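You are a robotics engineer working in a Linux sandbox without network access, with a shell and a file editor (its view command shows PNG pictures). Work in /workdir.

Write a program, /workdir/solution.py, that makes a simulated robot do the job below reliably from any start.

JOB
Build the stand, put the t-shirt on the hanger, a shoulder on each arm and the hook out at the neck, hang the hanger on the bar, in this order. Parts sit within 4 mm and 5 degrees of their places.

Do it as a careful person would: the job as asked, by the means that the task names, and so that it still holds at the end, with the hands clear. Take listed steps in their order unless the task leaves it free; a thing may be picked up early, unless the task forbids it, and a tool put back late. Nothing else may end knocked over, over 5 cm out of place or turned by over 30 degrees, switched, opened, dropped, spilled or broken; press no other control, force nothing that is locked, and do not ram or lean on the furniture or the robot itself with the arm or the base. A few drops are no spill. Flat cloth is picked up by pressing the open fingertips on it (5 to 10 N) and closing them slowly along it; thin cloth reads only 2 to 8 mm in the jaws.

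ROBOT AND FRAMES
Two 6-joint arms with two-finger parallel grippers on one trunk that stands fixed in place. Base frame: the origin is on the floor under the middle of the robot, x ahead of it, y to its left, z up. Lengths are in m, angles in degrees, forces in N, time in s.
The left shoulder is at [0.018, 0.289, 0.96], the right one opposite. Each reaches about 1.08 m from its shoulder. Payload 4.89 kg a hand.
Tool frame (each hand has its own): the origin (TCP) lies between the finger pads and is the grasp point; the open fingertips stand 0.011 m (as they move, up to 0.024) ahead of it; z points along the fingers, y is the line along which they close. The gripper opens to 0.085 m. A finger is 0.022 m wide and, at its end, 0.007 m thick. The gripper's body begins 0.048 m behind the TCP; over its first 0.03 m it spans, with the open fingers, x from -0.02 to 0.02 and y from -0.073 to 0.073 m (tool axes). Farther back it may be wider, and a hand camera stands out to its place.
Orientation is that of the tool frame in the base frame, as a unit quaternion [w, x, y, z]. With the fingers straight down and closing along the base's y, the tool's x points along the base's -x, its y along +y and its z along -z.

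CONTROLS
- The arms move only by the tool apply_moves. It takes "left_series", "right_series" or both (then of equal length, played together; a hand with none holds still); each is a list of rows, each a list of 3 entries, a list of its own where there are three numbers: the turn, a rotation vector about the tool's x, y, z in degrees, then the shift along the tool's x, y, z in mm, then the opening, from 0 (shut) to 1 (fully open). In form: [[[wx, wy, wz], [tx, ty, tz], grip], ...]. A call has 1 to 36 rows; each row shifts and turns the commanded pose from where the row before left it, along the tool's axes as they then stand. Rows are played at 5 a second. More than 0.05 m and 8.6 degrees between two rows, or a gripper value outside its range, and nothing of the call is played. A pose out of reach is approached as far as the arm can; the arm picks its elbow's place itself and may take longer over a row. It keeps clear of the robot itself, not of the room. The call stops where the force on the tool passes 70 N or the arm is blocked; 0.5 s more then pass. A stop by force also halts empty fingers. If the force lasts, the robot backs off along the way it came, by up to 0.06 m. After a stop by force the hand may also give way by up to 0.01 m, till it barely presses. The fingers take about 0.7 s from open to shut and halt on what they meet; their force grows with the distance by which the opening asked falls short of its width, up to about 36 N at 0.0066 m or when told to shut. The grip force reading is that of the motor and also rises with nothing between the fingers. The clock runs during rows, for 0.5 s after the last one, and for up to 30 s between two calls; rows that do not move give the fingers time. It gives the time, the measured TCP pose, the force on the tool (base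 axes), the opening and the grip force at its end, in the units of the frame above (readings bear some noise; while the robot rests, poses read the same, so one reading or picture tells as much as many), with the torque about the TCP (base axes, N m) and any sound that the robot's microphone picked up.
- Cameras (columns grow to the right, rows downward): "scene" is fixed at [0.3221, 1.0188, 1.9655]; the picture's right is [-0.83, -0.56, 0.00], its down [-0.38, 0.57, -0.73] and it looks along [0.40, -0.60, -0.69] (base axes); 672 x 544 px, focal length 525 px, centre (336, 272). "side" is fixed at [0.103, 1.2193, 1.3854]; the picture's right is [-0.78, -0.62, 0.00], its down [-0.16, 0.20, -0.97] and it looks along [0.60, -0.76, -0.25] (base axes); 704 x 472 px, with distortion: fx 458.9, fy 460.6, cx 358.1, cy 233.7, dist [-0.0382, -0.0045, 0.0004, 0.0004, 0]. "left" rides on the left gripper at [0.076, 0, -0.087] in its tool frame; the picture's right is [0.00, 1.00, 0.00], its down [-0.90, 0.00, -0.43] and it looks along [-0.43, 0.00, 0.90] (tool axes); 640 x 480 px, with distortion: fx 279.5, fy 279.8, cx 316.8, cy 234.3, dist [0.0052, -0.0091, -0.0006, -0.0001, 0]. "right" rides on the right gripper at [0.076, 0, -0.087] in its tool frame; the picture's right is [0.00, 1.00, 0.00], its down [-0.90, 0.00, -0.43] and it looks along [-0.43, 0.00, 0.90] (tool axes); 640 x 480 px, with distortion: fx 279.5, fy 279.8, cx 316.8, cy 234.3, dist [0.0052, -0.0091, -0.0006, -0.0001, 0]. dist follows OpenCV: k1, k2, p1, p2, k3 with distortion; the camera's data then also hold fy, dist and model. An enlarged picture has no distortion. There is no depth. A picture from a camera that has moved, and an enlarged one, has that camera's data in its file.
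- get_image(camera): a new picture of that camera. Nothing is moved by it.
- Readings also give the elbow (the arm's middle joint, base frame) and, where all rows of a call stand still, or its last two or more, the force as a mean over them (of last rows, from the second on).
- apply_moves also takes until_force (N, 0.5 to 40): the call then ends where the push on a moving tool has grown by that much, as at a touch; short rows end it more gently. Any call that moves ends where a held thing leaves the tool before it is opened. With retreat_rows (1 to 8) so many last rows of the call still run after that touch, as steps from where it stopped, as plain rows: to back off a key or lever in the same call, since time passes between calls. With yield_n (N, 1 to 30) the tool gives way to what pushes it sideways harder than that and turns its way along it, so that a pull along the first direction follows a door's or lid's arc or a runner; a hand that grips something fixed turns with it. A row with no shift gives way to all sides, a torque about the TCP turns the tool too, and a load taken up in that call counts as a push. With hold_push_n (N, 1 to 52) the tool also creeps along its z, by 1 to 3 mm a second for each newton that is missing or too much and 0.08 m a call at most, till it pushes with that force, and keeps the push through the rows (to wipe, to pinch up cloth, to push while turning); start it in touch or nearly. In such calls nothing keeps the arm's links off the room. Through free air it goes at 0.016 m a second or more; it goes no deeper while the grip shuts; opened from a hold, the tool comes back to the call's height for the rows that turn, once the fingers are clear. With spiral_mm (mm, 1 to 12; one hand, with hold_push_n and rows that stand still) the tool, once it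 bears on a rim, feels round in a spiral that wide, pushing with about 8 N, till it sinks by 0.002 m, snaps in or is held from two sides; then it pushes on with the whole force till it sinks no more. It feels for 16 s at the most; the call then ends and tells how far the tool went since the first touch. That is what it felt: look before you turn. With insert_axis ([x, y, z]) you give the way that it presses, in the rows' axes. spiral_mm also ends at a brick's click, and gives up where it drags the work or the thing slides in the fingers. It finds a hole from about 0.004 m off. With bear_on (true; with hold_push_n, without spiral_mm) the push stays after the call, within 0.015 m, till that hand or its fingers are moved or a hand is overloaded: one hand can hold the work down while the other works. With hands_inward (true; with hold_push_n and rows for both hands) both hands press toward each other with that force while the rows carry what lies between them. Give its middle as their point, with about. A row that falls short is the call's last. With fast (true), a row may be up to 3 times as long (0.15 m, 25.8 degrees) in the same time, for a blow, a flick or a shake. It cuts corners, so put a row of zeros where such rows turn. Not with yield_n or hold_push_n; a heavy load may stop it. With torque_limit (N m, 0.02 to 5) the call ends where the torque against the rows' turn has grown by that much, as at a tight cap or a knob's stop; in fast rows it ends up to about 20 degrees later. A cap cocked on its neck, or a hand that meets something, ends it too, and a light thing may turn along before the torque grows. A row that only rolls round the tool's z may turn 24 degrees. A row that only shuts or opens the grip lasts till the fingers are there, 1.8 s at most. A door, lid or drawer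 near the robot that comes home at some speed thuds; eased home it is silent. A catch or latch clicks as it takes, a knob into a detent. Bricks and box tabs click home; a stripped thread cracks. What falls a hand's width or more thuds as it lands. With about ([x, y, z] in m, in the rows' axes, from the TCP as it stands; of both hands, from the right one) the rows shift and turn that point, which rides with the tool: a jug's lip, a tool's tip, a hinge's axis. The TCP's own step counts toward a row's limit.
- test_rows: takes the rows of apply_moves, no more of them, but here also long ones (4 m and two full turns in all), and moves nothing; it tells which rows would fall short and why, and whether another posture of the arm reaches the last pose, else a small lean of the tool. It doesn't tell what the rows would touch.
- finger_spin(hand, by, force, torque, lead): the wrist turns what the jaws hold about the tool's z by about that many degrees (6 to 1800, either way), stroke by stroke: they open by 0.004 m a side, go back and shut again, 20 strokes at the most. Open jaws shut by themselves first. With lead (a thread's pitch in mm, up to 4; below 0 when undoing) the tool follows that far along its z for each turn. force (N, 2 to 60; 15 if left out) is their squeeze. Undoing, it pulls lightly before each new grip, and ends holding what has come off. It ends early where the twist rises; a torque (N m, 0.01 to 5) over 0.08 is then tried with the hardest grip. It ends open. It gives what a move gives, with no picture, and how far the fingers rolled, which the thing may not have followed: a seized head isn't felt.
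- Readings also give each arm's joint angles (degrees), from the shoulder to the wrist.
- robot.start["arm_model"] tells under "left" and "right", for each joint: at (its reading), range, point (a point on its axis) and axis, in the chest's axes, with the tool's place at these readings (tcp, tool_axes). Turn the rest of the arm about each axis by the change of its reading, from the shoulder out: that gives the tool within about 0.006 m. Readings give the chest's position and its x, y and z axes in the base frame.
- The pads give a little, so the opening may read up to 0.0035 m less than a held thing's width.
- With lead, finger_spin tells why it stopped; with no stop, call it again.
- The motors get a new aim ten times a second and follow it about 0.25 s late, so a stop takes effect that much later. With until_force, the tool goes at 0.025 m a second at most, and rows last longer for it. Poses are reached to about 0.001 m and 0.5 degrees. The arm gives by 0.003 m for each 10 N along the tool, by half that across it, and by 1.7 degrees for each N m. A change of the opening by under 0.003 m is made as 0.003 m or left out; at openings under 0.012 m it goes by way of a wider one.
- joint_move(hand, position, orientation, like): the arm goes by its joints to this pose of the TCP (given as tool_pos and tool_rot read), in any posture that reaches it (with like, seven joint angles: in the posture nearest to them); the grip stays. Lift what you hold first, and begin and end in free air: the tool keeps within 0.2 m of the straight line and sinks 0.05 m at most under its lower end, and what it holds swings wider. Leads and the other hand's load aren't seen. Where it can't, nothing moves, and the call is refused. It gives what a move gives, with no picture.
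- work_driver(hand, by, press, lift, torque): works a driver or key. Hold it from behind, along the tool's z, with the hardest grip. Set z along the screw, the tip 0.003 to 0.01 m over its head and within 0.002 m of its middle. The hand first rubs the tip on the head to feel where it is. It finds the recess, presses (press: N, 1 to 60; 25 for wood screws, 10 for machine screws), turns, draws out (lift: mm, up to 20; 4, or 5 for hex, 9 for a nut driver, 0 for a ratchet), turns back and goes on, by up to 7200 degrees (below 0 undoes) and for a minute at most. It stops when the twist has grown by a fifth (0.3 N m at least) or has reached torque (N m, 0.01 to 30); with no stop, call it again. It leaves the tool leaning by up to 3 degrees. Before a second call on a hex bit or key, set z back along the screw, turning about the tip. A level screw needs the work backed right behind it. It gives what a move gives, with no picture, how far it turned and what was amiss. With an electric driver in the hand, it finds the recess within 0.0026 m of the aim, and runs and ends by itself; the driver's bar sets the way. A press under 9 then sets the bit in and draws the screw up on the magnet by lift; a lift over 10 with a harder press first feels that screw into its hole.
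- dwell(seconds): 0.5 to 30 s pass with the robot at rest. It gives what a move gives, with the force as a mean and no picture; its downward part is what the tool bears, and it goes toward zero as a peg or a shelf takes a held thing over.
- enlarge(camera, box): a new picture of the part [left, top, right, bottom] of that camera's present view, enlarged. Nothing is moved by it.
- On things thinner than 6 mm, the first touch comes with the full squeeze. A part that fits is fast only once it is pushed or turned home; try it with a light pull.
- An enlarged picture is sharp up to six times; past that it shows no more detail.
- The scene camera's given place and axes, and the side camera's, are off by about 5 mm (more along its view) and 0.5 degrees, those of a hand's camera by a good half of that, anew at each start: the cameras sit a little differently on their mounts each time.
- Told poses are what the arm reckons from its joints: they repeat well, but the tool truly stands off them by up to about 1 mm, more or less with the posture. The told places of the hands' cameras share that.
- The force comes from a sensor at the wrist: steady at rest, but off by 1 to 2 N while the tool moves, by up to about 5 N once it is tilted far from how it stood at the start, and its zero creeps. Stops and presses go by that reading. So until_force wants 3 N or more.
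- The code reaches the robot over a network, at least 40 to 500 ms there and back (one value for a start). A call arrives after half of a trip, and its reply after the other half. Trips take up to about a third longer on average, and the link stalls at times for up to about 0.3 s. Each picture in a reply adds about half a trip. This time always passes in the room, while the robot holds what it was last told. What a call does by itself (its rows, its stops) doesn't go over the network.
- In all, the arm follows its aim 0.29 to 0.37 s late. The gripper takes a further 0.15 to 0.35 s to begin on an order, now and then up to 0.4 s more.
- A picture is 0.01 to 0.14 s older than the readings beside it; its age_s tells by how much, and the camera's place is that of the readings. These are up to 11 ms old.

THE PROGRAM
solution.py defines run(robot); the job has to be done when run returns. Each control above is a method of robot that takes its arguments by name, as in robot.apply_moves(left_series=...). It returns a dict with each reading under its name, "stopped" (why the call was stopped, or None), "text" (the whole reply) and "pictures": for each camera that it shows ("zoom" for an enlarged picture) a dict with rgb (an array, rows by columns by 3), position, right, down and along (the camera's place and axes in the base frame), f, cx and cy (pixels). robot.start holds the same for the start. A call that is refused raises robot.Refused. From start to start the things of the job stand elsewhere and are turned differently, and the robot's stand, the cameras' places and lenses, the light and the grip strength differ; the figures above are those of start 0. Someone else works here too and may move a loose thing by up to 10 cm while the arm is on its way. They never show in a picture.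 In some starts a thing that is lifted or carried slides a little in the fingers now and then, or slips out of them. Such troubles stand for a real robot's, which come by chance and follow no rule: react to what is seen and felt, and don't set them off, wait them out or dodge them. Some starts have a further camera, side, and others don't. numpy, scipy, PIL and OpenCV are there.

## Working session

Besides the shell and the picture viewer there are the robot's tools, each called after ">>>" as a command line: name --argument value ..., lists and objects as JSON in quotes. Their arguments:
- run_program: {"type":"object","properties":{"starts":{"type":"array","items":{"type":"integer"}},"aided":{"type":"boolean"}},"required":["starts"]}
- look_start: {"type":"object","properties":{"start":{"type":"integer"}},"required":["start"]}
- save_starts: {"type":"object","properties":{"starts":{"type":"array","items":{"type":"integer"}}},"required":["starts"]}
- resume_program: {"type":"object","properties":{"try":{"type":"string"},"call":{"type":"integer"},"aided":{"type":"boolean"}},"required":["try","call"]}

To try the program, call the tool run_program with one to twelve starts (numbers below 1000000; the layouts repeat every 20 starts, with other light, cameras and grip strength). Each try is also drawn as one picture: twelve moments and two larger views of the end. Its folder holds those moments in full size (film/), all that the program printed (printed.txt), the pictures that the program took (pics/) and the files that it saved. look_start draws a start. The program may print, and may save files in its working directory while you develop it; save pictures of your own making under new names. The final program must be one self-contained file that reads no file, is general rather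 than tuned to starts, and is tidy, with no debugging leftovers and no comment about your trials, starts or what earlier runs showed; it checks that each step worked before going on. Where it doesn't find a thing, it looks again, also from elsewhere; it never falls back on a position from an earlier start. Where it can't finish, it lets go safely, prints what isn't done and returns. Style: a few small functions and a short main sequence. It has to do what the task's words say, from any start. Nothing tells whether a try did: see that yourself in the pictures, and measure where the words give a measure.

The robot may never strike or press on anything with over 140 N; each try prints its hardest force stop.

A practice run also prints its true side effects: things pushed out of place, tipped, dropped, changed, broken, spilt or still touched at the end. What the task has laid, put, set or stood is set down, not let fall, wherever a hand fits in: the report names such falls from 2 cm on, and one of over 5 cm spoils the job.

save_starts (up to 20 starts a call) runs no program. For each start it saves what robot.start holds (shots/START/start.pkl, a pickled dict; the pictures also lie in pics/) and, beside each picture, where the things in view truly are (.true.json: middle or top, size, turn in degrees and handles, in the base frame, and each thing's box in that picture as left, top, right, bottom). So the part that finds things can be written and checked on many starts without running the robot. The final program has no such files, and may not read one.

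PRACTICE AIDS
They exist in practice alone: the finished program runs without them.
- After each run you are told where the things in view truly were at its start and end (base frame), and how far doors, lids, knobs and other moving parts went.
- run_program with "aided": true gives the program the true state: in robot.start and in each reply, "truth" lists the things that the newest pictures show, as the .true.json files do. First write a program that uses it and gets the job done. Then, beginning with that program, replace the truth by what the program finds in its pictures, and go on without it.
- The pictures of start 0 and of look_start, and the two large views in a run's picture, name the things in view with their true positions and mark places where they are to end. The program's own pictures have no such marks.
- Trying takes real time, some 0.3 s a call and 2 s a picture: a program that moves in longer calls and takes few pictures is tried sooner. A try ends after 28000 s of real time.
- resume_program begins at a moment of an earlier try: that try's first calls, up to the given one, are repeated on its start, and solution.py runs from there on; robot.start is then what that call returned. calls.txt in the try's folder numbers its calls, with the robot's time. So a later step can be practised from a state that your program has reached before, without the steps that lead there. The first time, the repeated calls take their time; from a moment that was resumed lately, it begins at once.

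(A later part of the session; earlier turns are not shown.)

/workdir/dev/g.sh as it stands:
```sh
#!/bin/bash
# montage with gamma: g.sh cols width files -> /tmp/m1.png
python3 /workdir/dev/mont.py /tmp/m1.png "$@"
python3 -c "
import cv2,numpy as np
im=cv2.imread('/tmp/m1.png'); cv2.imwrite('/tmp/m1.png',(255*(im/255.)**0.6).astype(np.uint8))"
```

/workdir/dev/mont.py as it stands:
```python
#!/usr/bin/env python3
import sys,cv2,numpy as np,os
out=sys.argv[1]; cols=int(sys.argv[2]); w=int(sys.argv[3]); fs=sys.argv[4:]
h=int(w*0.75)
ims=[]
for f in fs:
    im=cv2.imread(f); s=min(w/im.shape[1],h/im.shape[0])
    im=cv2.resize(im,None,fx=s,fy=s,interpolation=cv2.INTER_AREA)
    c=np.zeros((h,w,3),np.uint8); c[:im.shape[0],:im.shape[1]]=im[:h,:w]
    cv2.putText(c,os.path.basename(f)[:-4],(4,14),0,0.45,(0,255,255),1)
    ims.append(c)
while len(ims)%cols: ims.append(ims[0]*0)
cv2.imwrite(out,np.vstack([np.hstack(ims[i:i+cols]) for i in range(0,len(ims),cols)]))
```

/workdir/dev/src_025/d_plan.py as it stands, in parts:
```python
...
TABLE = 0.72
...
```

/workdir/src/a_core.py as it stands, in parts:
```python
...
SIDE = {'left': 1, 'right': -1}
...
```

```bash
cd /workdir; for s in 18 10 5 12 13; do echo "-- $s"; grep -v off runs/017_start$s/log.txt | cut -c1-150 | tail -n +3 | sed 's/ T \[.*neck/ neck/'; done; cd runs; ../dev/g.sh 5 400 $(for k in e f g h; do for s in 18 10 5 12 13; do echo 017_start$s/${k}s.png; done; done)
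```

```text
-- 18
t=136.2 e gaps 0.0063 0.0015 F [-0.4  0.5  0.3] [-0.2 -0.2 -0.2] neck [0.579, 0.037, 0.815] [(9.0, 90)]
t=139.8 f gaps 0.0063 0.0015 F [-5.3  1.7 -1.6] [ 4.2 -1.6  1. ] neck [0.581, 0.036, 0.816] [(24.0, 90)]
t=142.4 g gaps 0.0063 0.0015 F [-4.1  0.4 -3.9] [ 2.8 -0.5  3.5] neck [0.645, 0.027, 0.807] [(41.0, 89)]
t=144.9 h gaps 0.0063 0.0015 F [ 0.  -1.5  0.3] [-1.   1.2 -0.1] neck [0.676, 0.008, 0.788] [(54.0, 90)]
t=148.7 i0 gaps 0.0063 0.0015 F [-0.3 -2.8 -1. ] [-0.5  2.7  1.3] neck [0.657, -0.037, 0.812] [(53.0, 88)]
t=151.6 i1 gaps 0.0063 0.0015 F [  0.3 -11.3  -1.3] [-1.1 13.4  1. ] neck [0.636, -0.072, 0.812] [(51.0, 87)]
t=154.5 i2 gaps 0.0063 0.0021 F [ -1.3 -29.3  -1.6] [ 0.1 31.5 -0.5] neck [0.617, -0.098, 0.813] [(50.0, 87)]
t=157.3 i3 gaps 0.0069 0.0021 F [ -4.3 -38.6  -2.1] [ 3.6 40.8 -0.1] neck [0.599, -0.095, 0.81] [(49.0, 87)]
t=160.3 i4 gaps 0.0069 0.0021 F [ -8.7 -44.8  -2.6] [ 7.7 47.9  0.2] neck [0.583, -0.097, 0.808] [(49.0, 87)]
t=162.9 i5 gaps 0.0069 0.0021 F [-11.5 -43.4  -2.9] [10.7 46.4  0.1] neck [0.568, -0.091, 0.809] [(50.0, 86)]
t=166.5 i6 gaps 0.0069 0.0015 F [-1.4 -2.7 -0.2] [-0.2  5.5 -2.2] neck [0.567, -0.026, 0.828] [(51.0, 86)]
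t=169.5 i7 gaps 0.0069 0.0015 F [ 0.1  1.1 -0.8] [-0.6  1.2 -1.5] neck [0.584, 0.049, 0.82] [(51.0, 87)]
t=175.2 y gaps 0.0069 0.0336 F [-0.2 -0.7 -0.5] [ 0.   0.2 -0.3] neck [0.574, 0.038, 0.804] [(51.0, 87)]
t=183.0 z gaps 0.0063 0.0336 F [ 0.6 -1.8 -3.6] [-0.9 -0.3  2.4] neck [0.656, 0.296, 1.302] [(-114.0, 3)]
-- 10
t=154.3 e gaps 0.0064 0.002 F [-1.1  1.2  0.1] [ 1.  -0.3 -1.4] neck [0.586, 0.053, 0.805] [(9.0, 90)]
t=158.3 f gaps 0.0064 0.002 F [-2.4  0.  -1.5] [ 1.6  0.3 -0.6] neck [0.585, 0.053, 0.804] [(23.0, 90)]
t=161.4 g gaps 0.0064 0.002 F [ -6.3 -29.3  -9.3] [ 5.2 29.   6.9] neck [0.637, 0.047, 0.795] [(37.0, 86)]
-- 5
t=152.5 e gaps 0.0065 0.0015 F [ 1.2 -0.5 -0.3] [ 0.1 -0.3  0.4] neck [0.593, 0.046, 0.787] [(9.0, 90)]
t=157.7 f gaps 0.0065 0.0015 F [-15.5   4.8  -0.7] [16.5 -5.1  1. ] neck [0.596, 0.044, 0.788] [(21.0, 92)]
-- 12
t=161.2 e gaps 0.0067 0.0016 F [-1.   0.2 -0.3] [ 0.9 -1.8  0.8] neck [0.606, 0.049, 0.822] [(9.0, 90)]
t=166.1 f gaps 0.0067 0.0016 F [-5.3  2.4 -0.7] [ 5.3 -3.9  0.6] neck [0.607, 0.048, 0.821] [(24.0, 90)]
t=169.7 g gaps 0.0067 0.0016 F [-2.3  0.2 -3.7] [ 1.1 -2.   3.9] neck [0.667, 0.04, 0.817] [(41.0, 88)]
t=173.2 h gaps 0.0067 0.0016 F [-0.9 -0.1 -0.4] [ 0.4 -2.1  0.9] neck [0.701, 0.02, 0.794] [(54.0, 90)]
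t=177.8 i0 gaps 0.0067 0.0016 F [-1.4  0.8 -0.8] [ 2.8 -3.1  1.3] neck [0.691, -0.028, 0.814] [(53.0, 86)]
t=181.4 i1 gaps 0.0064 0.0016 F [-1.9  1.2 -0.4] [ 3.  -3.4  0.5] neck [0.662, -0.059, 0.81] [(53.0, 82)]
t=185.3 i2 gaps 0.0064 0.0016 F [-0.9  0.2 -0.7] [ 2.5 -1.9 -0.3] neck [0.641, -0.087, 0.809] [(55.0, 80)]
-- 13
t=137.6 e gaps 0.0064 0.0016 F [-0.4  0.5  0.4] [-0.6  0.4 -0.1] neck [0.632, 0.052, 0.791] [(10.0, 90)]
t=140.4 f gaps 0.0064 0.0016 F [-1.7 -0.1 -0.5] [0.6 1.4 1.1] neck [0.631, 0.052, 0.792] [(25.0, 89)][ WARN:0@0.121] global loadsave.cpp:275 findDecoder imread_('017_start5/gs.png'): can't open/read file: check file path/integrity
Traceback (most recent call last):
  File "/workdir/dev/mont.py", line 7, in <module>
    im=cv2.imread(f); s=min(w/im.shape[1],h/im.shape[0])
                              ^^^^^^^^
AttributeError: 'NoneType' object has no attribute 'shape'
```

View /tmp/m1.png

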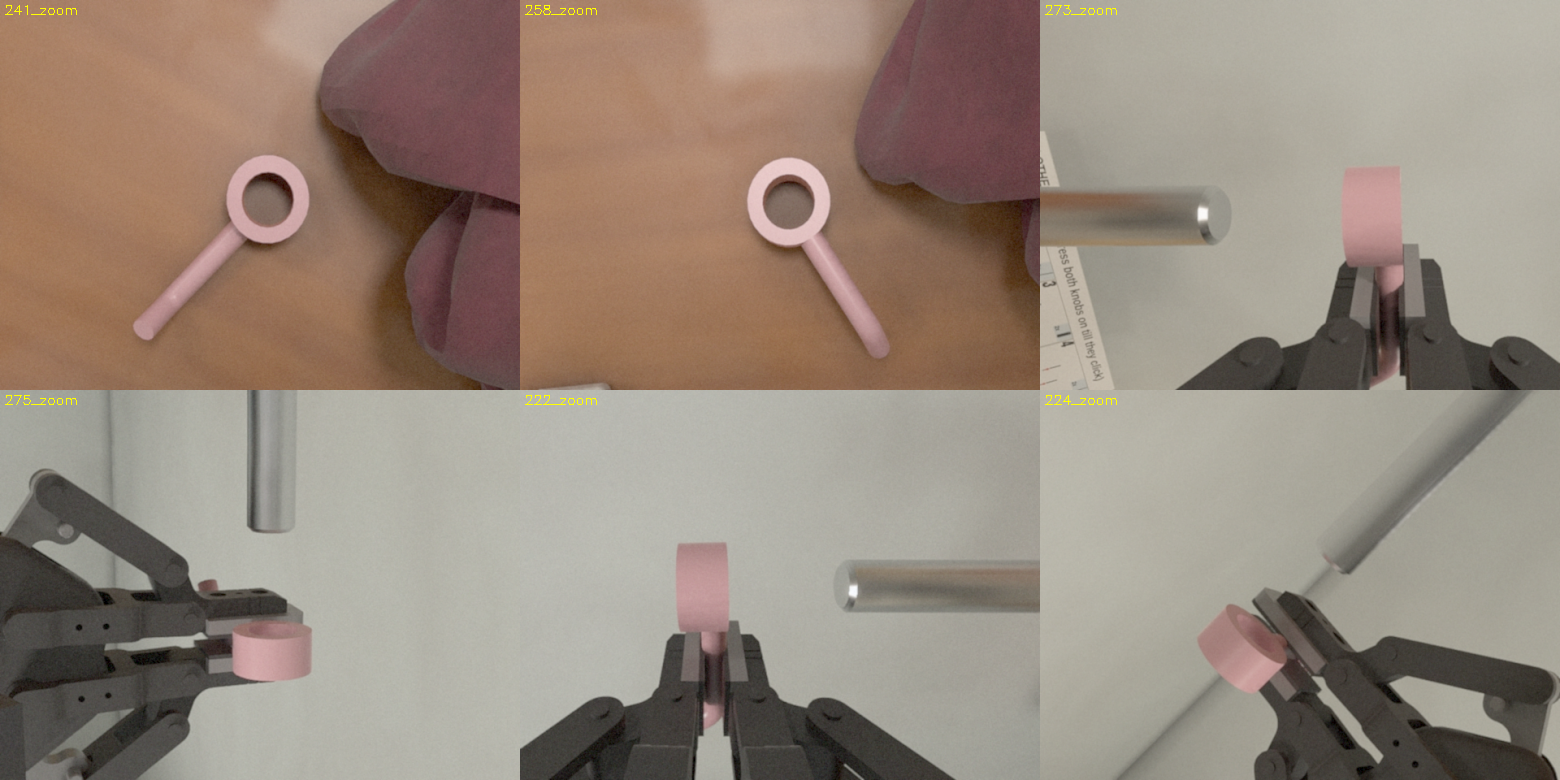

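```bash
cd /workdir/runs; tail -3 017_start5/printed.txt 017_start13/printed.txt 017_start10/printed.txt | cut -c1-200; ../dev/g.sh 5 400 $(for k in es el fs fl; do for s in 18 10 5 12 13; do echo 017_start$s/${k}.png; done; done)
```

```text
tail: option used in invalid context -- 3
```

View /tmp/m1.png

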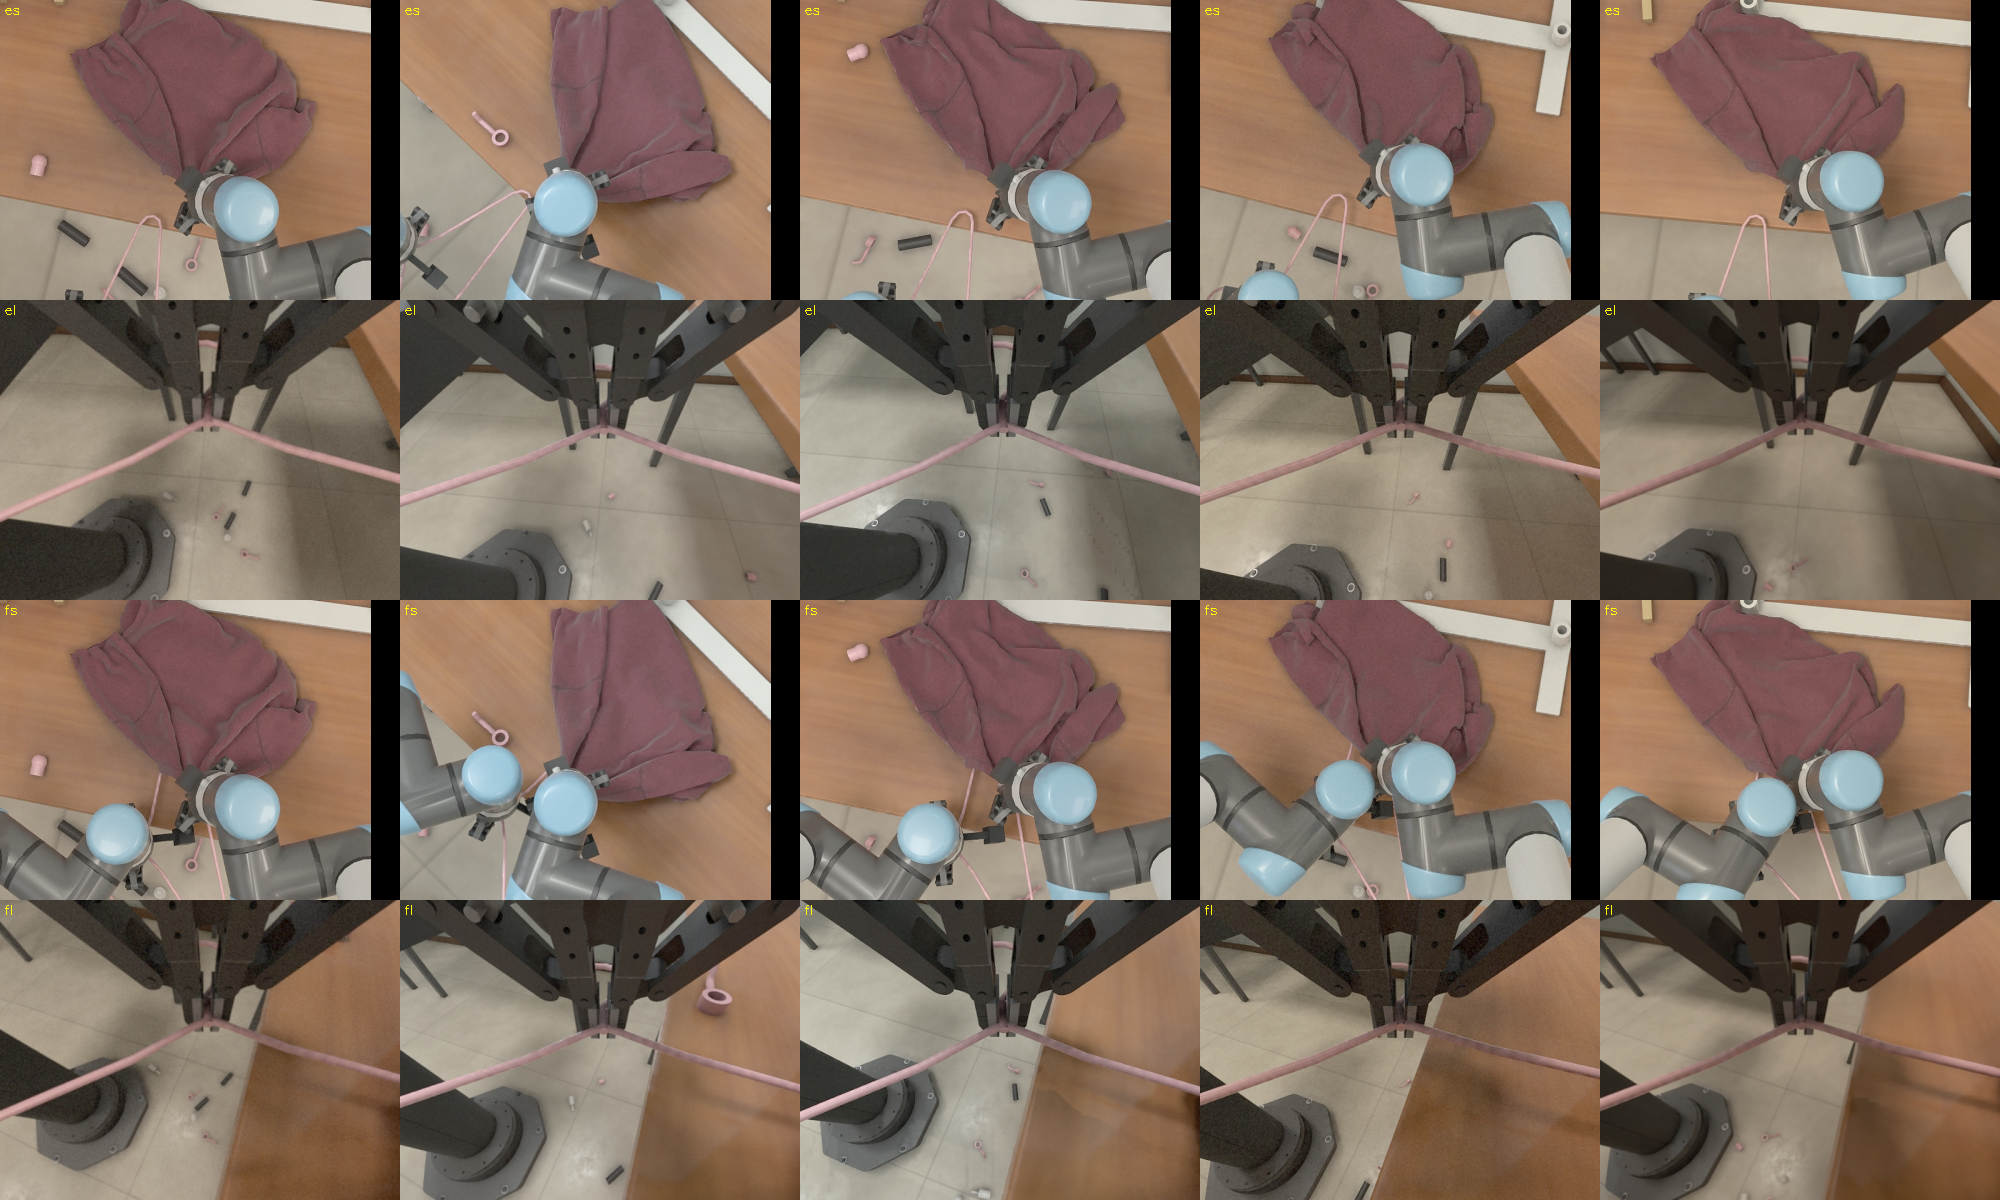

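```bash
cd /workdir/runs; for s in 5 13 10; do tail -n 2 017_start$s/printed.txt | cut -c1-250; done; ../dev/g.sh 4 500 $(for k in gs hs i0s i2s i5s i6s i7s ys y zs z i7; do echo 017_start18/${k}.png; done)
```

```text
          ^^^^^^^^^^^^^^^
<run_path>.Failed: stopped in row 4 (left hand): the force on the tool passed its limit at 70 N (the readings are from after the stop) (hand on the other arm); the commanded pose is now the measured one
left_joint angles: [24.0, 40.9, 0.0, 94.4, 123.3, 100.8, 148.2]
left_elbow: [0.3109, 0.3009
          ^^^^^^^^^^^^^^^
<run_path>.Failed: stopped in row 4 (left hand): the force on the tool passed its limit at 82 N (the readings are from after the stop) (hand on the other arm); the commanded pose is now the measured one
```

View /tmp/m1.png

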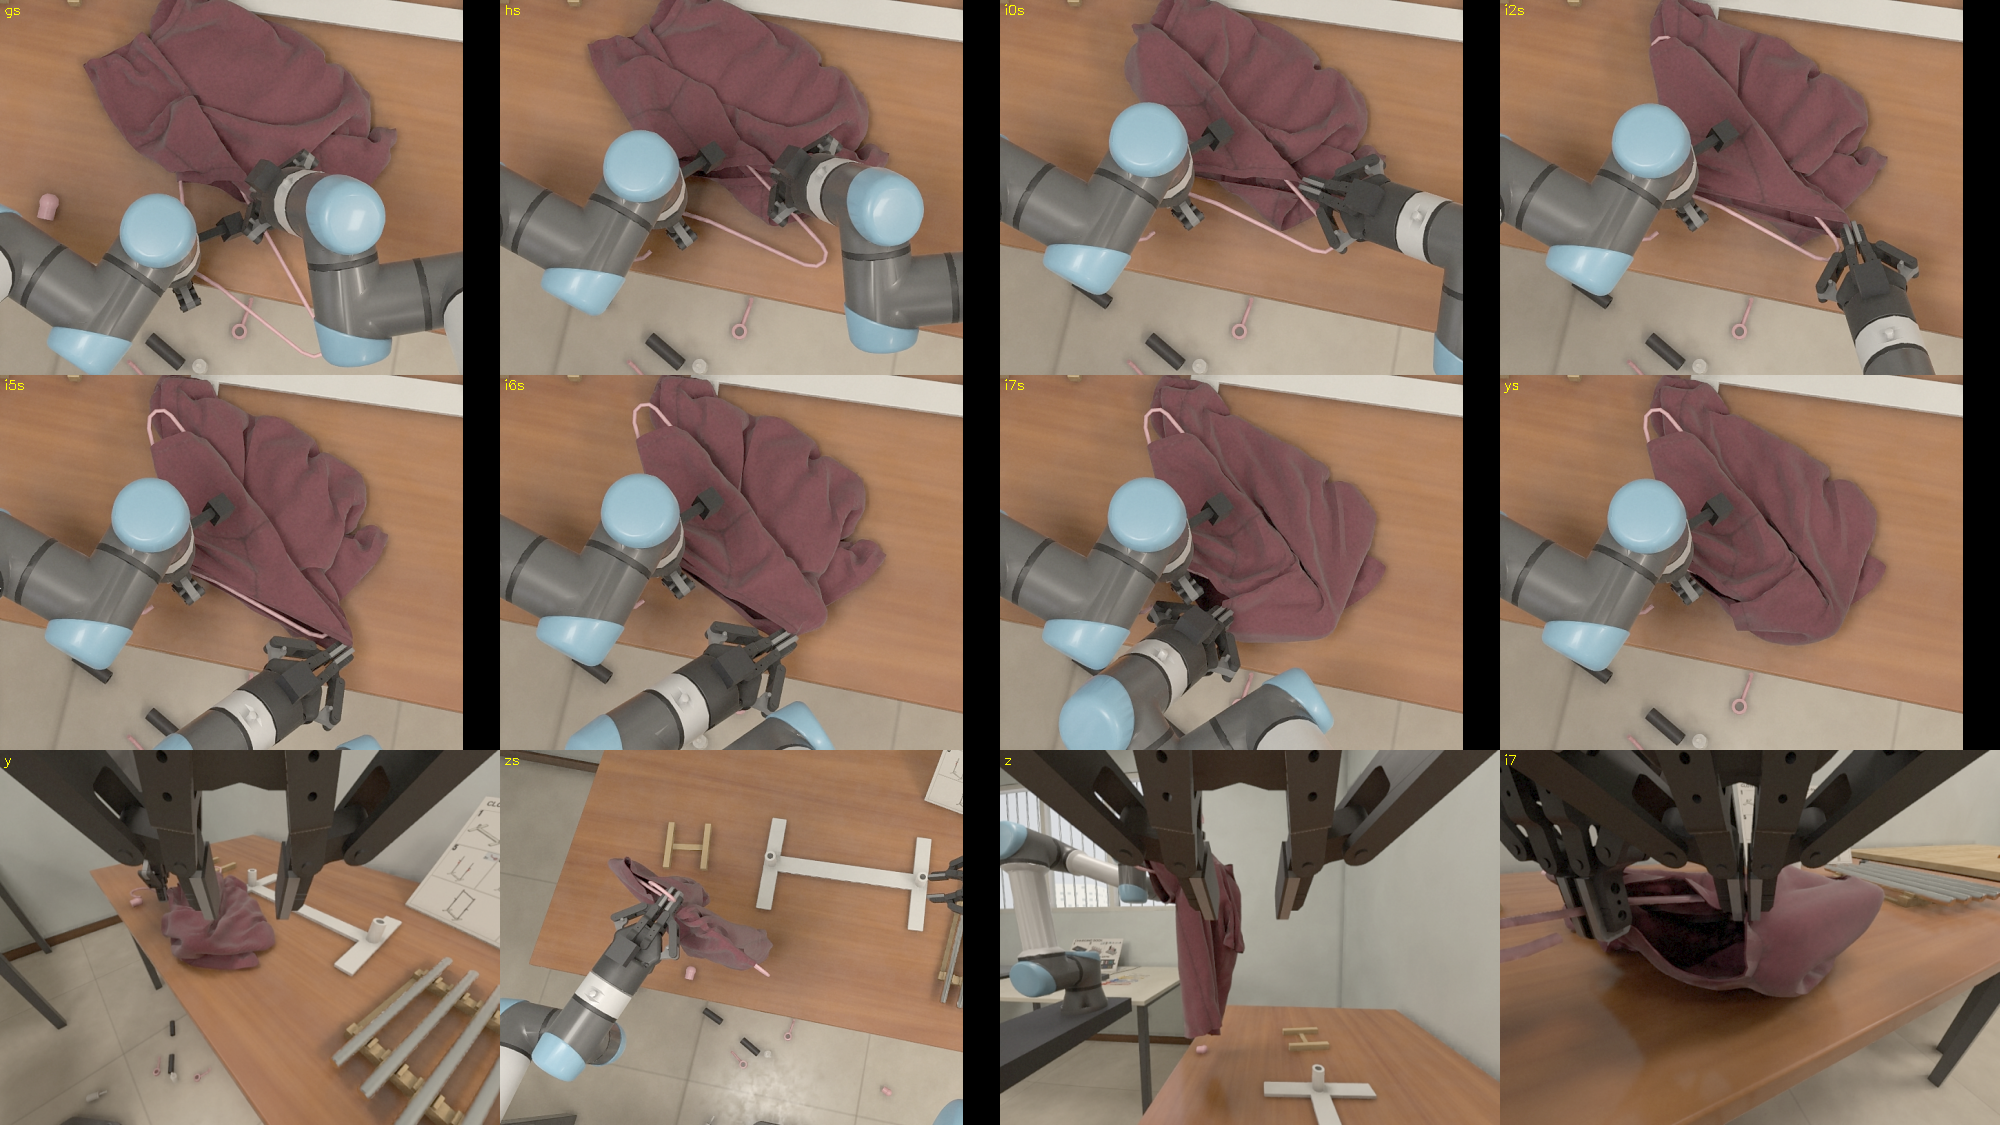

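```bash
cd /workdir/runs; for s in 0 11 14 15 16 1 3 13 18 10 5 12; do grep -E " (a|grasp) " 017_start$s/log.txt | sed 's/ F \[.*neck/ neck/; s/\[(.*//; s/\[\]//' | tr '\n' ' '; echo; done; ../dev/g.sh 4 500 $(for s in 0 11 14 15 16 1 3 13 18 10 5 12; do echo 017_start$s/a.png; done)
```

```text
t=17.8 a roll 19.2157021324374 gaps 0.0021 0.0851 neck [0.63, 0.187, 1.084]  t=24.1 grasp gaps 0.0021 0.0018 neck [0.651, 0.184, 1.082]  
t=20.1 a roll 29.131948550254435 gaps 0.0021 0.0851 neck [0.626, 0.183, 1.083]  t=27.2 grasp gaps 0.0021 0.0018 neck [0.646, 0.181, 1.083]  
t=19.2 a roll 18.13010235415598 gaps 0.002 0.0851 neck [0.641, 0.193, 1.081]  t=26.0 grasp gaps 0.002 0.0 neck [0.646, 0.194, 1.081]  
t=18.0 a roll 17.471192290848478 gaps 0.0021 0.0852 neck [0.63, 0.177, 1.085]  t=23.5 grasp gaps 0.0021 0.0015 neck [0.646, 0.175, 1.087]  
t=21.1 a roll 7.436229788535002 gaps 0.0019 0.0853 neck [0.639, 0.183, 1.084]  t=30.0 grasp gaps 0.0019 0.0016 neck [0.657, 0.178, 1.086]  
t=19.1 a roll -5.544397166673662 gaps 0.002 0.0852 neck [0.662, 0.18, 1.086]  t=26.8 grasp gaps 0.002 0.0016 neck [0.683, 0.177, 1.085]  
t=18.6 a roll 29.550452389207408 gaps 0.0019 0.0852 neck [0.617, 0.19, 1.083]  t=25.5 grasp gaps 0.0019 0.0019 neck [0.633, 0.187, 1.083]  
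t=108.0 a roll 27.510447078000823 gaps 0.0016 0.0853 neck [0.63, 0.182, 1.084]  t=113.4 grasp gaps 0.0016 0.002 neck [0.652, 0.183, 1.084]  
t=105.2 a roll 36.95217893122896 gaps 0.0021 0.0852 neck [0.653, 0.19, 1.082]  t=111.9 grasp gaps 0.0021 0.0015 neck [0.674, 0.191, 1.083]  
t=122.0 a roll 34.69868051729944 gaps 0.002 0.0853 neck [0.623, 0.18, 1.086]  t=129.3 grasp gaps 0.002 0.002 neck [0.647, 0.179, 1.084]  
t=116.8 a roll 3.7459672560835315 gaps 0.002 0.0853 neck [0.633, 0.174, 1.084]  t=125.3 grasp gaps 0.002 0.0015 neck [0.653, 0.175, 1.085]  
t=126.3 a roll 5.478638165418374 gaps 0.0019 0.0851 neck [0.651, 0.183, 1.084]  t=135.2 grasp gaps 0.0019 0.0019 neck [0.668, 0.18, 1.086]  
```

View /tmp/m1.png

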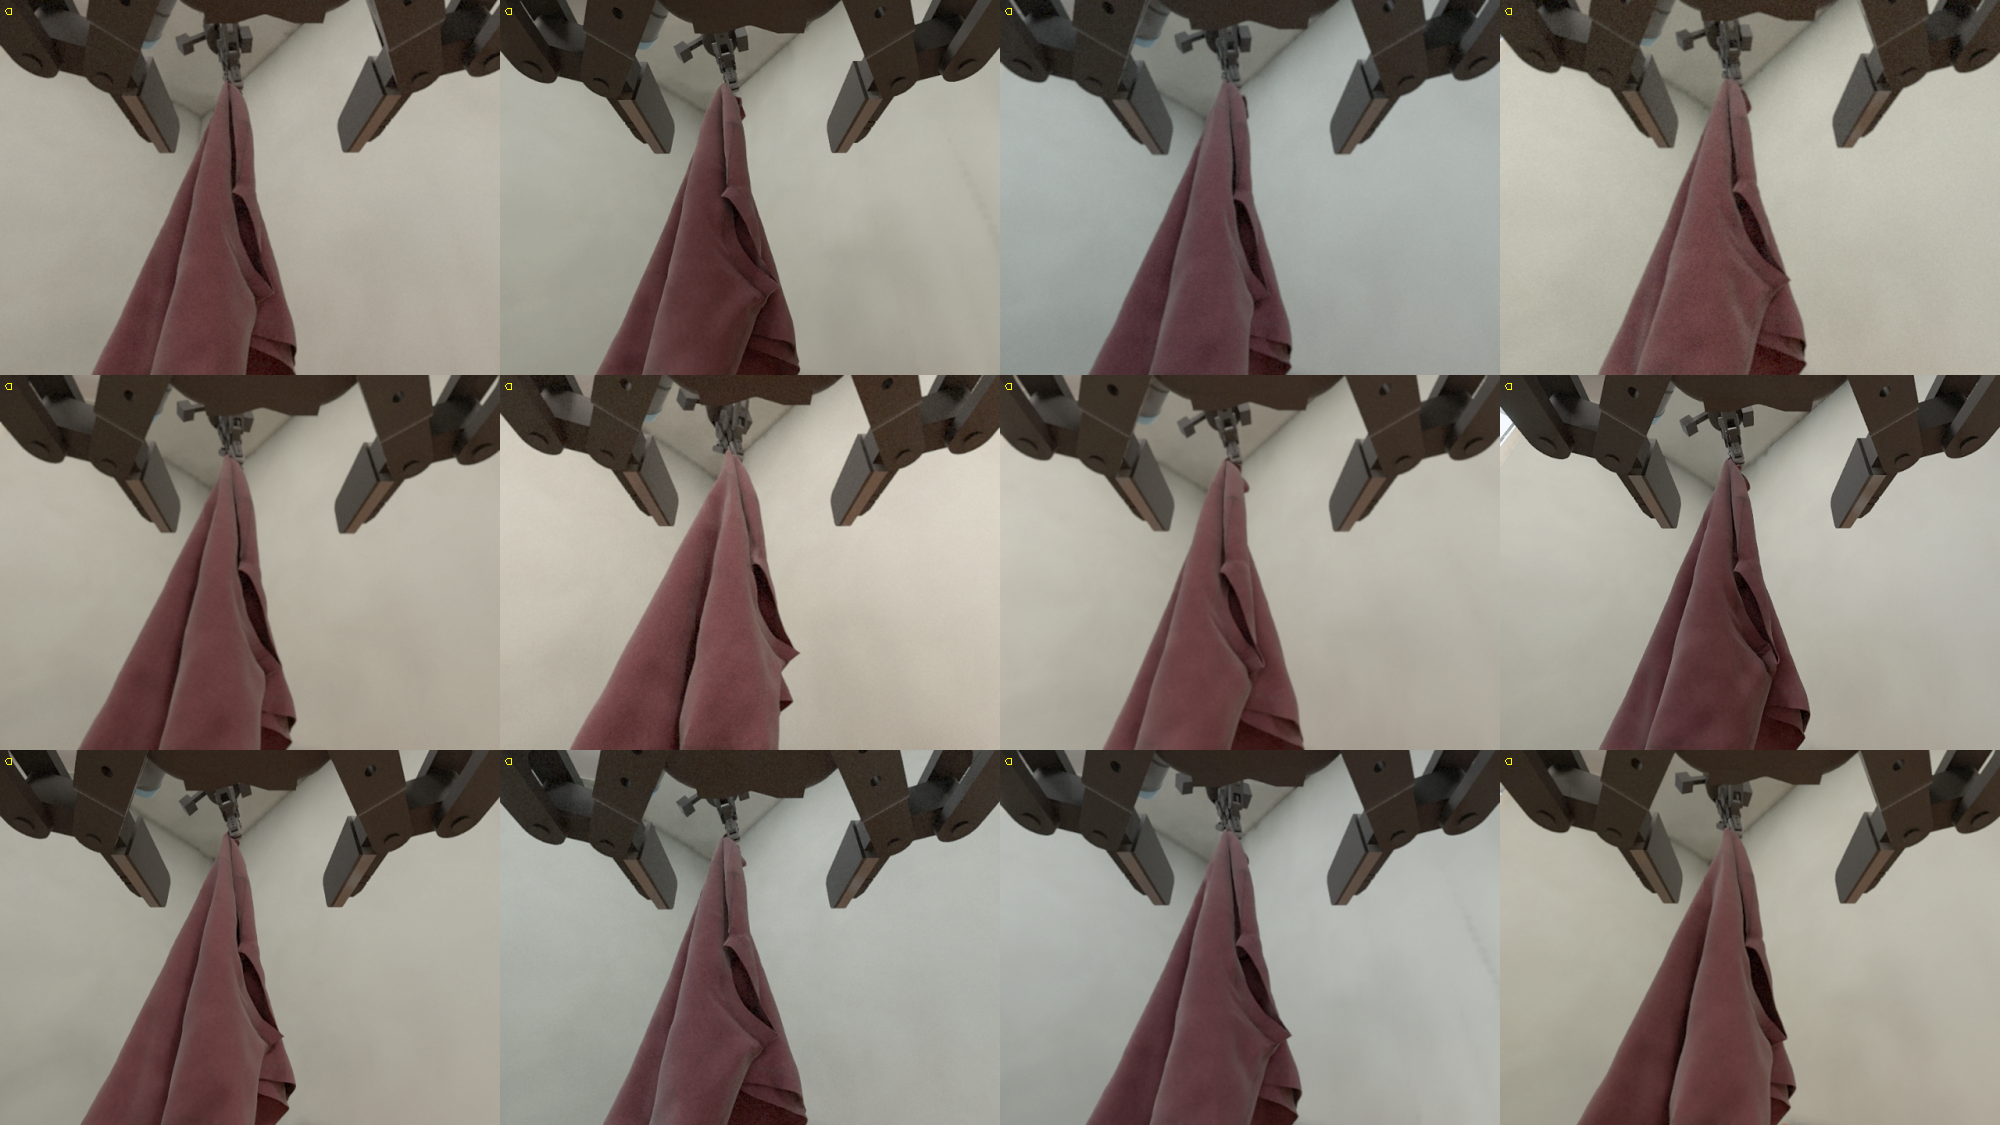

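```bash
cd /workdir/runs; ../dev/g.sh 5 400 $(for k in e f; do for s in 18 10 5 12 13; do echo 017_start$s/${k}.png; done; done) 017_start18/g.png 017_start10/g.png 017_start10/gs.png 017_start12/g.png 017_start12/gs.png 017_start18/h.png 017_start12/h.png 017_start12/hs.png 017_start12/i0s.png 017_start12/i2s.png
```

```text
(no output)
```

View /tmp/m1.png

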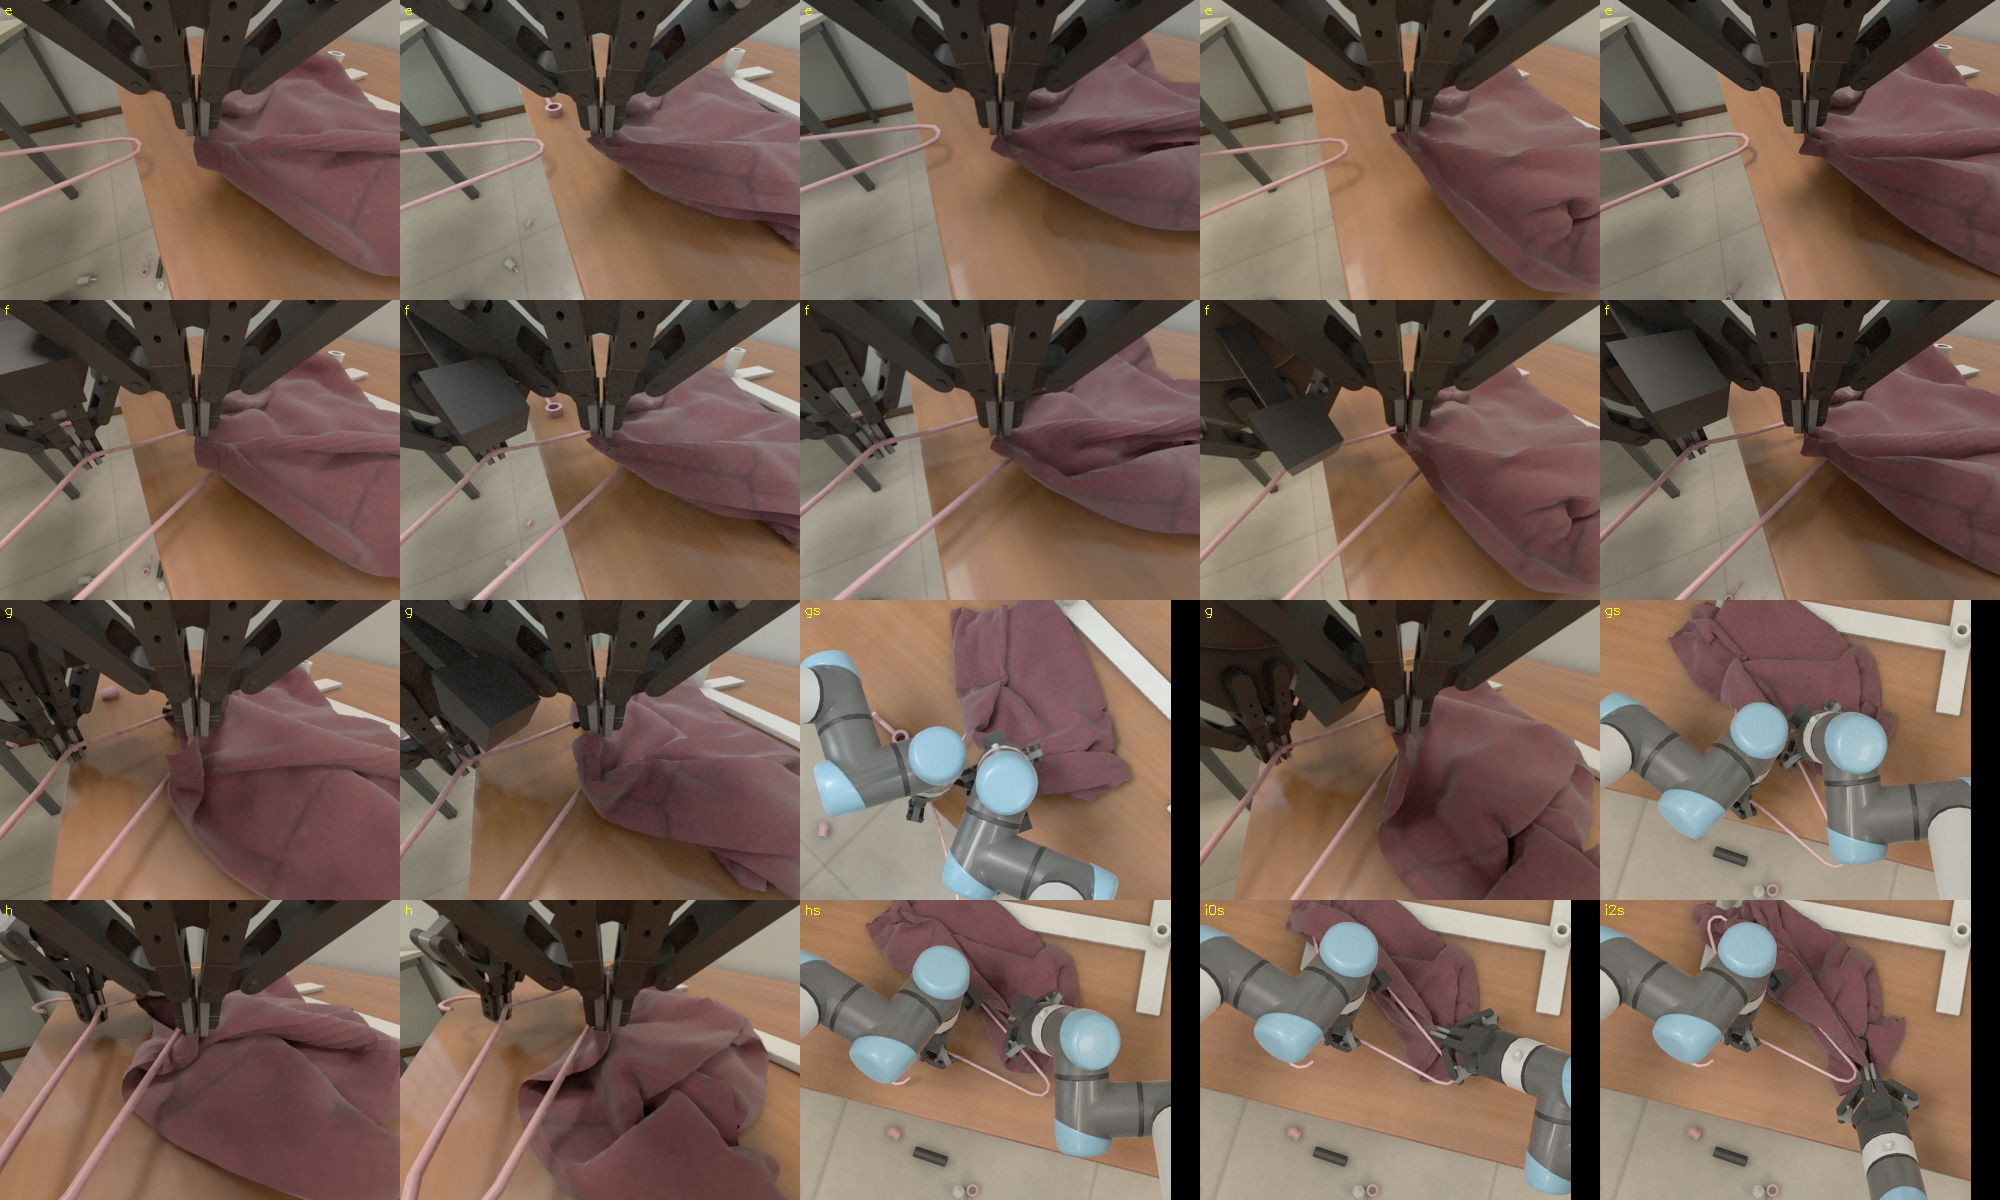

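```bash
cd /workdir
sed -n 1,200p src/j_shirt.py
```

```text
# ---------------------------------------------------------------- taking the shirt by its collar

SLEEVE_UP = tool([0.58, 0.15, 1.39], 5, 15, 22)
LIP = np.array([(-21, -26), (-8, -18), (0, 0), (11, 23)])  # the hanging neck's back edge, in mm to the right and down
PLANE = 35  # the heading of the hanger's plane while its first arm goes in
STEM_PLACE = np.array([0.5, -0.28, 1.18])
FINGERTIP = 0.024
PAR = dict(entry=110, pinch_lean=95, opening=0.5, aside=0.007, deep=0.02, slide=-0.033, deeper=0.022, skew=-15, tilt=25, dip=-20, lay=22,
           bite=0.028, crux=-25, radius=0.234, pull=30, inward=-0.065, centring=-25)


def has_cloth(rig, hand):
    return 0.0007 < rig.gap(hand) < 0.012


def sleeve_in(pics, near):
    """The corner of the cloth that lies nearest to the left hand."""
    view = TopView(pics, [*near[:2], 0.733], (0.3, 0.3), 0.002)
    cloth = ndimage.binary_opening(ndimage.binary_closing(view.share['purple'] > 0.9, iterations=2), iterations=3)
    labels, count = ndimage.label(cloth)
    sizes = np.bincount(labels.ravel())[1:] * view.pixel ** 2
    if not count or sizes.max() < 0.012:
        raise Failed('the shirt is not in sight')
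    heap = view.point(np.argwhere(labels == 1 + sizes.argmax())[:, ::-1])
    reach = heap @ heading(135)
    return heap[reach > reach.max() - 0.008].mean(0) + 0.005 * heading(135)


def lift_by_sleeve(rig):
    if not len(rig.fixed['shirt']):
        raise Failed('the shirt is not in sight')
    middle = rig.fixed['shirt'][:, :3].mean(0)
    spots = [middle + [-0.08, y, 0] for y in (0, 0.14)]
    tip = sleeve_in([look_at(rig, 'left', spot, 0.9, from_above('left', spot, 0.36)) for spot in spots], middle)
    T = tool([*tip[:2], TABLE + FINGERTIP], 135)
    travel(rig, 'right', neck_view(45)[0], 1)
    travel(rig, 'left', shifted(T, 0.1 * Z), 0.6)
    rig.go('left', T)
    rig.jaws('left', 0, 1)
    if not has_cloth(rig, 'left'):
        let_go(rig, 'left', 0.15 * Z)
        raise Failed('the left hand missed the sleeve')
    rig.fixed['shirt'] = NOTHING
    rig.go('left', [shifted(T, 0.256 * Z), tool(SLEEVE_UP[:3, 3] + 0.22 * Y, 62, 8), SLEEVE_UP], step=0.048, swing=8.5, rest=8)


def neck_view(yaw):
    """The right hand's pose for a look along a heading, and where a neck that faces it hangs."""
    near = SLEEVE_UP[:3, 3] + 0.05 * heading(yaw - 110) - 0.293 * Z
    return sighting(near, 0.26, yaw, 75, 0, 15), near


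def cloth_on(pic, grid):
    """Which points of a grid a picture shows as cloth, and how bright."""
    pixels = project(pic, grid)
    r, g, b = np.moveaxis(cv2.GaussianBlur(sample(pic['rgb'].astype(np.float32), pixels), (0, 0), 1), -1, 0)
    return (r > 1.35 * g) & (b > 0.88 * g - 3) & (sample(pic['clear'], pixels) > 0.99), r


def lip_in(pic, near):
    """How well a picture shows the back edge of the neck's dark opening, and a point on the line of sight to it."""
    down, right = np.mgrid[-70:70, -100:100][..., None] / 1000
    grid = near + right * unit(np.cross(near - pic['position'], Z)) - down * Z
    cloth, red = cloth_on(pic, grid)
    dark = cloth * np.log(np.clip(np.median(np.r_[red[cloth], 1]) / (red + 1), 1, 4)).astype(np.float32)
    scores = np.zeros(red.shape)
    for lip in (LIP * [width, 1] for width in (0.7, 0.9, 1.1)):
        score = 1
        for a, b, weight in zip(lip, lip[1:], (0.5, 0.25, 0.25)):
            out = unit([b[1] - a[1], a[0] - b[0]])
            inside, outside = (cv2.line(np.zeros((81, 81), np.float32), *np.round([a, b] + shift * out + 40).astype(int).tolist(), 1, width)
                               for shift, width in ((-6, 8), (4, 4)))
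            score *= np.maximum(cv2.filter2D(dark, -1, inside / inside.sum() - outside / outside.sum()), 0) ** weight
        scores = np.maximum(scores, score)
    return scores.max(), grid.reshape(-1, 3)[scores.argmax()]


def find_neck(rig):
    """The point of the collar's back edge that hangs a finger's width below the shoulder seam."""
    seen = []
    for yaw in (45, 65, 85, 25, 5):
        T, near = neck_view(yaw)
        rig.go('right', [neck_view((yaw + yaw_of(rig.pose('right')[:3, 2])) / 2)[0], T], rest=1)
        pic = rig.picture('right')
        score, point = lip_in(pic, near)
        if score > 0.9:
            seen.append((pic, point))
        if len(seen) == 2:
            return crossing(*zip(*seen))
    raise Failed('the neck is not in sight')


def pinch_collar(rig, lip):
    """Puts one finger into the neck, slides it up to the shoulder seam and shuts the jaws on the collar's back."""
    def finger_at(*offset):
        T = tool(lip, yaw_of(lip - SLEEVE_UP[:3, 3]) + 11 + PAR['entry'], PAR['pinch_lean'], -27)
        return T @ frame(np.array(offset) - [0, PAR['opening'] * SPAN / 2 + 0.0035, FINGERTIP - 0.013 * PAR['opening'] ** 2])

    rig.go('right', [finger_at(0, 0, -0.1), finger_at(0, PAR['aside'], -0.03)], rest=1, grips={'right': PAR['opening']})
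    moment(rig, 'b')
    rig.go('right', [finger_at(0, PAR['aside'], PAR['deep']), finger_at(PAR['slide'], PAR['aside'], PAR['deeper'])], step=0.014)
    moment(rig, 'c')
    rig.jaws('right', 0, 1)
    moment(rig, 'd')
    if not has_cloth(rig, 'right'):
        let_go(rig, 'right', -0.12 * rig.pose('right')[:3, 2])
        rig.jaws('right', 1, 1)
        raise Failed('the right hand missed the collar')


def over_arm(x, z, slope, lean=-10, yaw=0, sideways=47):
    """The hanger's pose, its x axis raised by `slope`, and the right hand's, its fingertips at the hanger's (x, z)."""
    H = frame(STEM_PLACE, turn(Z, PLANE) @ turn(Y, -slope))
    return H, H @ frame([x, 0, z], turn(X, sideways)) @ tool(0 * Z, yaw, lean, -90) @ frame([0, -0.003, -FINGERTIP])


def before_nose(angle, distance):
    x, z = np.array([0.166, -0.104]) + distance * heading(angle)[:2]
    return over_arm(x, z, PAR['tilt'] - 5, 5, PAR['skew'], 8)


def hang_by_collar(rig):
    T = before_nose(-15, 0.1)[1]
    inner = shifted(T, -0.22 * heading(PLANE) - 0.02 * Z)
    low = tool(inner[:3, 3] + 0.2 * heading(PLANE + PAR['lay']) - 0.08 * Z, -20, 10)
    high = blend(rig.pose('left'), low, 0.5)
    rig.move(step=0.048, swing=8.5, left=[shifted(high, 0.08 * heading(PLANE)), low], right=[blend(rig.pose('right'), inner, 0.5), inner])
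    rig.jaws('left', 0.6, 1)
    rig.move(step=0.048, left=tool([0.66, 0.42, 1.24], -10, 10), right=T)
    rig.fixed['shirt'] = np.array([[*(T[:3, 3] - z * Z), 0.03 + 0.2 * z] for z in np.arange(0.03, 0.5, 0.04)])


# ---------------------------------------------------------------- putting the shirt on the hanger

def stem_grips(rig, part):
    room = Room(rig, 'left', gap=0.03, without=[part])
    for lean in range(8, 41, 3):
        along = turn(X, -lean) @ -Y
        G = aim(0.001 * Z - 0.006 * along, along, -Z)
        yield 1.5 * room.ease(part.pose @ G, shifted(part.pose @ G, 0.09 * Z)), G


def fetch_hanger(rig):
    """Takes the hanger by its stem in the left hand."""
    part = next((p for p in rig.loose if p.kind == 'hanger'), None)
    if not part:
        raise Failed('the hanger is not in sight')
    spot = placed(part.pose, -0.04 * Z)
    pic = look_at(rig, 'left', spot, 0.6, from_above('left', spot, 0.36))
    score, P = edge_fit(pic, part.pose, SOLIDS['hanger'], [0.02 * X, 0.02 * Y], [6 * Z])
    rig.loose[rig.loose.index(part)] = part = Part('hanger', P)
    ease, *plan = easiest(stem_grips(rig, part))
    if score < 0.3 or not ease:
        raise Failed('the hanger is not to be had where it was seen')
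    pick(rig, 'left', part, P, *plan)


def measure_hanger(rig, camera, play):
    """Finds how the hanger sits in the left hand."""
    P = held_pose(rig, 'left')
    x, y, z = P[:3, :3].T
    score, P = edge_fit(rig.picture(camera), P, SOLIDS['hanger'], [0.002 * x, 0.005 * z], [play * y])
    if score > 0.08:
        rig.held['left'] = Part('hanger', np.linalg.inv(rig.pose('left')) @ P)


def holding(rig, H):
    return H @ np.linalg.inv(rig.held['left'].pose)


def lead(rig, stances, **how):
    """Leads the pinched collar along the hanger."""
    stop = rig.move(left=[holding(rig, H) for H, _ in stances], right=[T for _, T in stances], **how)
    if stop or not has_cloth(rig, 'right') or not holds(rig, 'left'):
        raise Failed(f'the collar does not follow: {stop}')


def thread_way():
    skew, dip = PAR['skew'], PAR['dip']
    return [[before_nose(-5, 0.037), before_nose(30, 0.035), before_nose(68, 0.033)],
            [over_arm(0.145, -0.058, dip / 2, 5, skew, 15), over_arm(0.11, -0.042, dip, 0, skew, 30)],
            [over_arm(0.07, -0.024, dip, -5, 0, 42), over_arm(0.04, -0.008, dip / 2), over_arm(0.05, 0.02, 0)]]


def thread(rig):
    """Pushes the hanger's first arm through the neck, till the collar is at the stem."""
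    measure_hanger(rig, 'left', 12)
    travel(rig, 'left', holding(rig, before_nose(-15, 0.1)[0]))
    lead(rig, [before_nose(-12, 0.06)], step=0.03)
    moment(rig, 'e')
    for name, way, step in zip('fgh', thread_way(), (0.01, 0.015, 0.02)):
        lead(rig, way, step=step)
        moment(rig, name)
    slack_force = rig.force('right')
    for z in (0.04, 0.052, 0.064, 0.076, 0.088):
        lead(rig, [over_arm(0.05, z, 0)])
        moment(rig, 'lift')
        if np.linalg.norm(rig.force('right') - slack_force) > 3:
```

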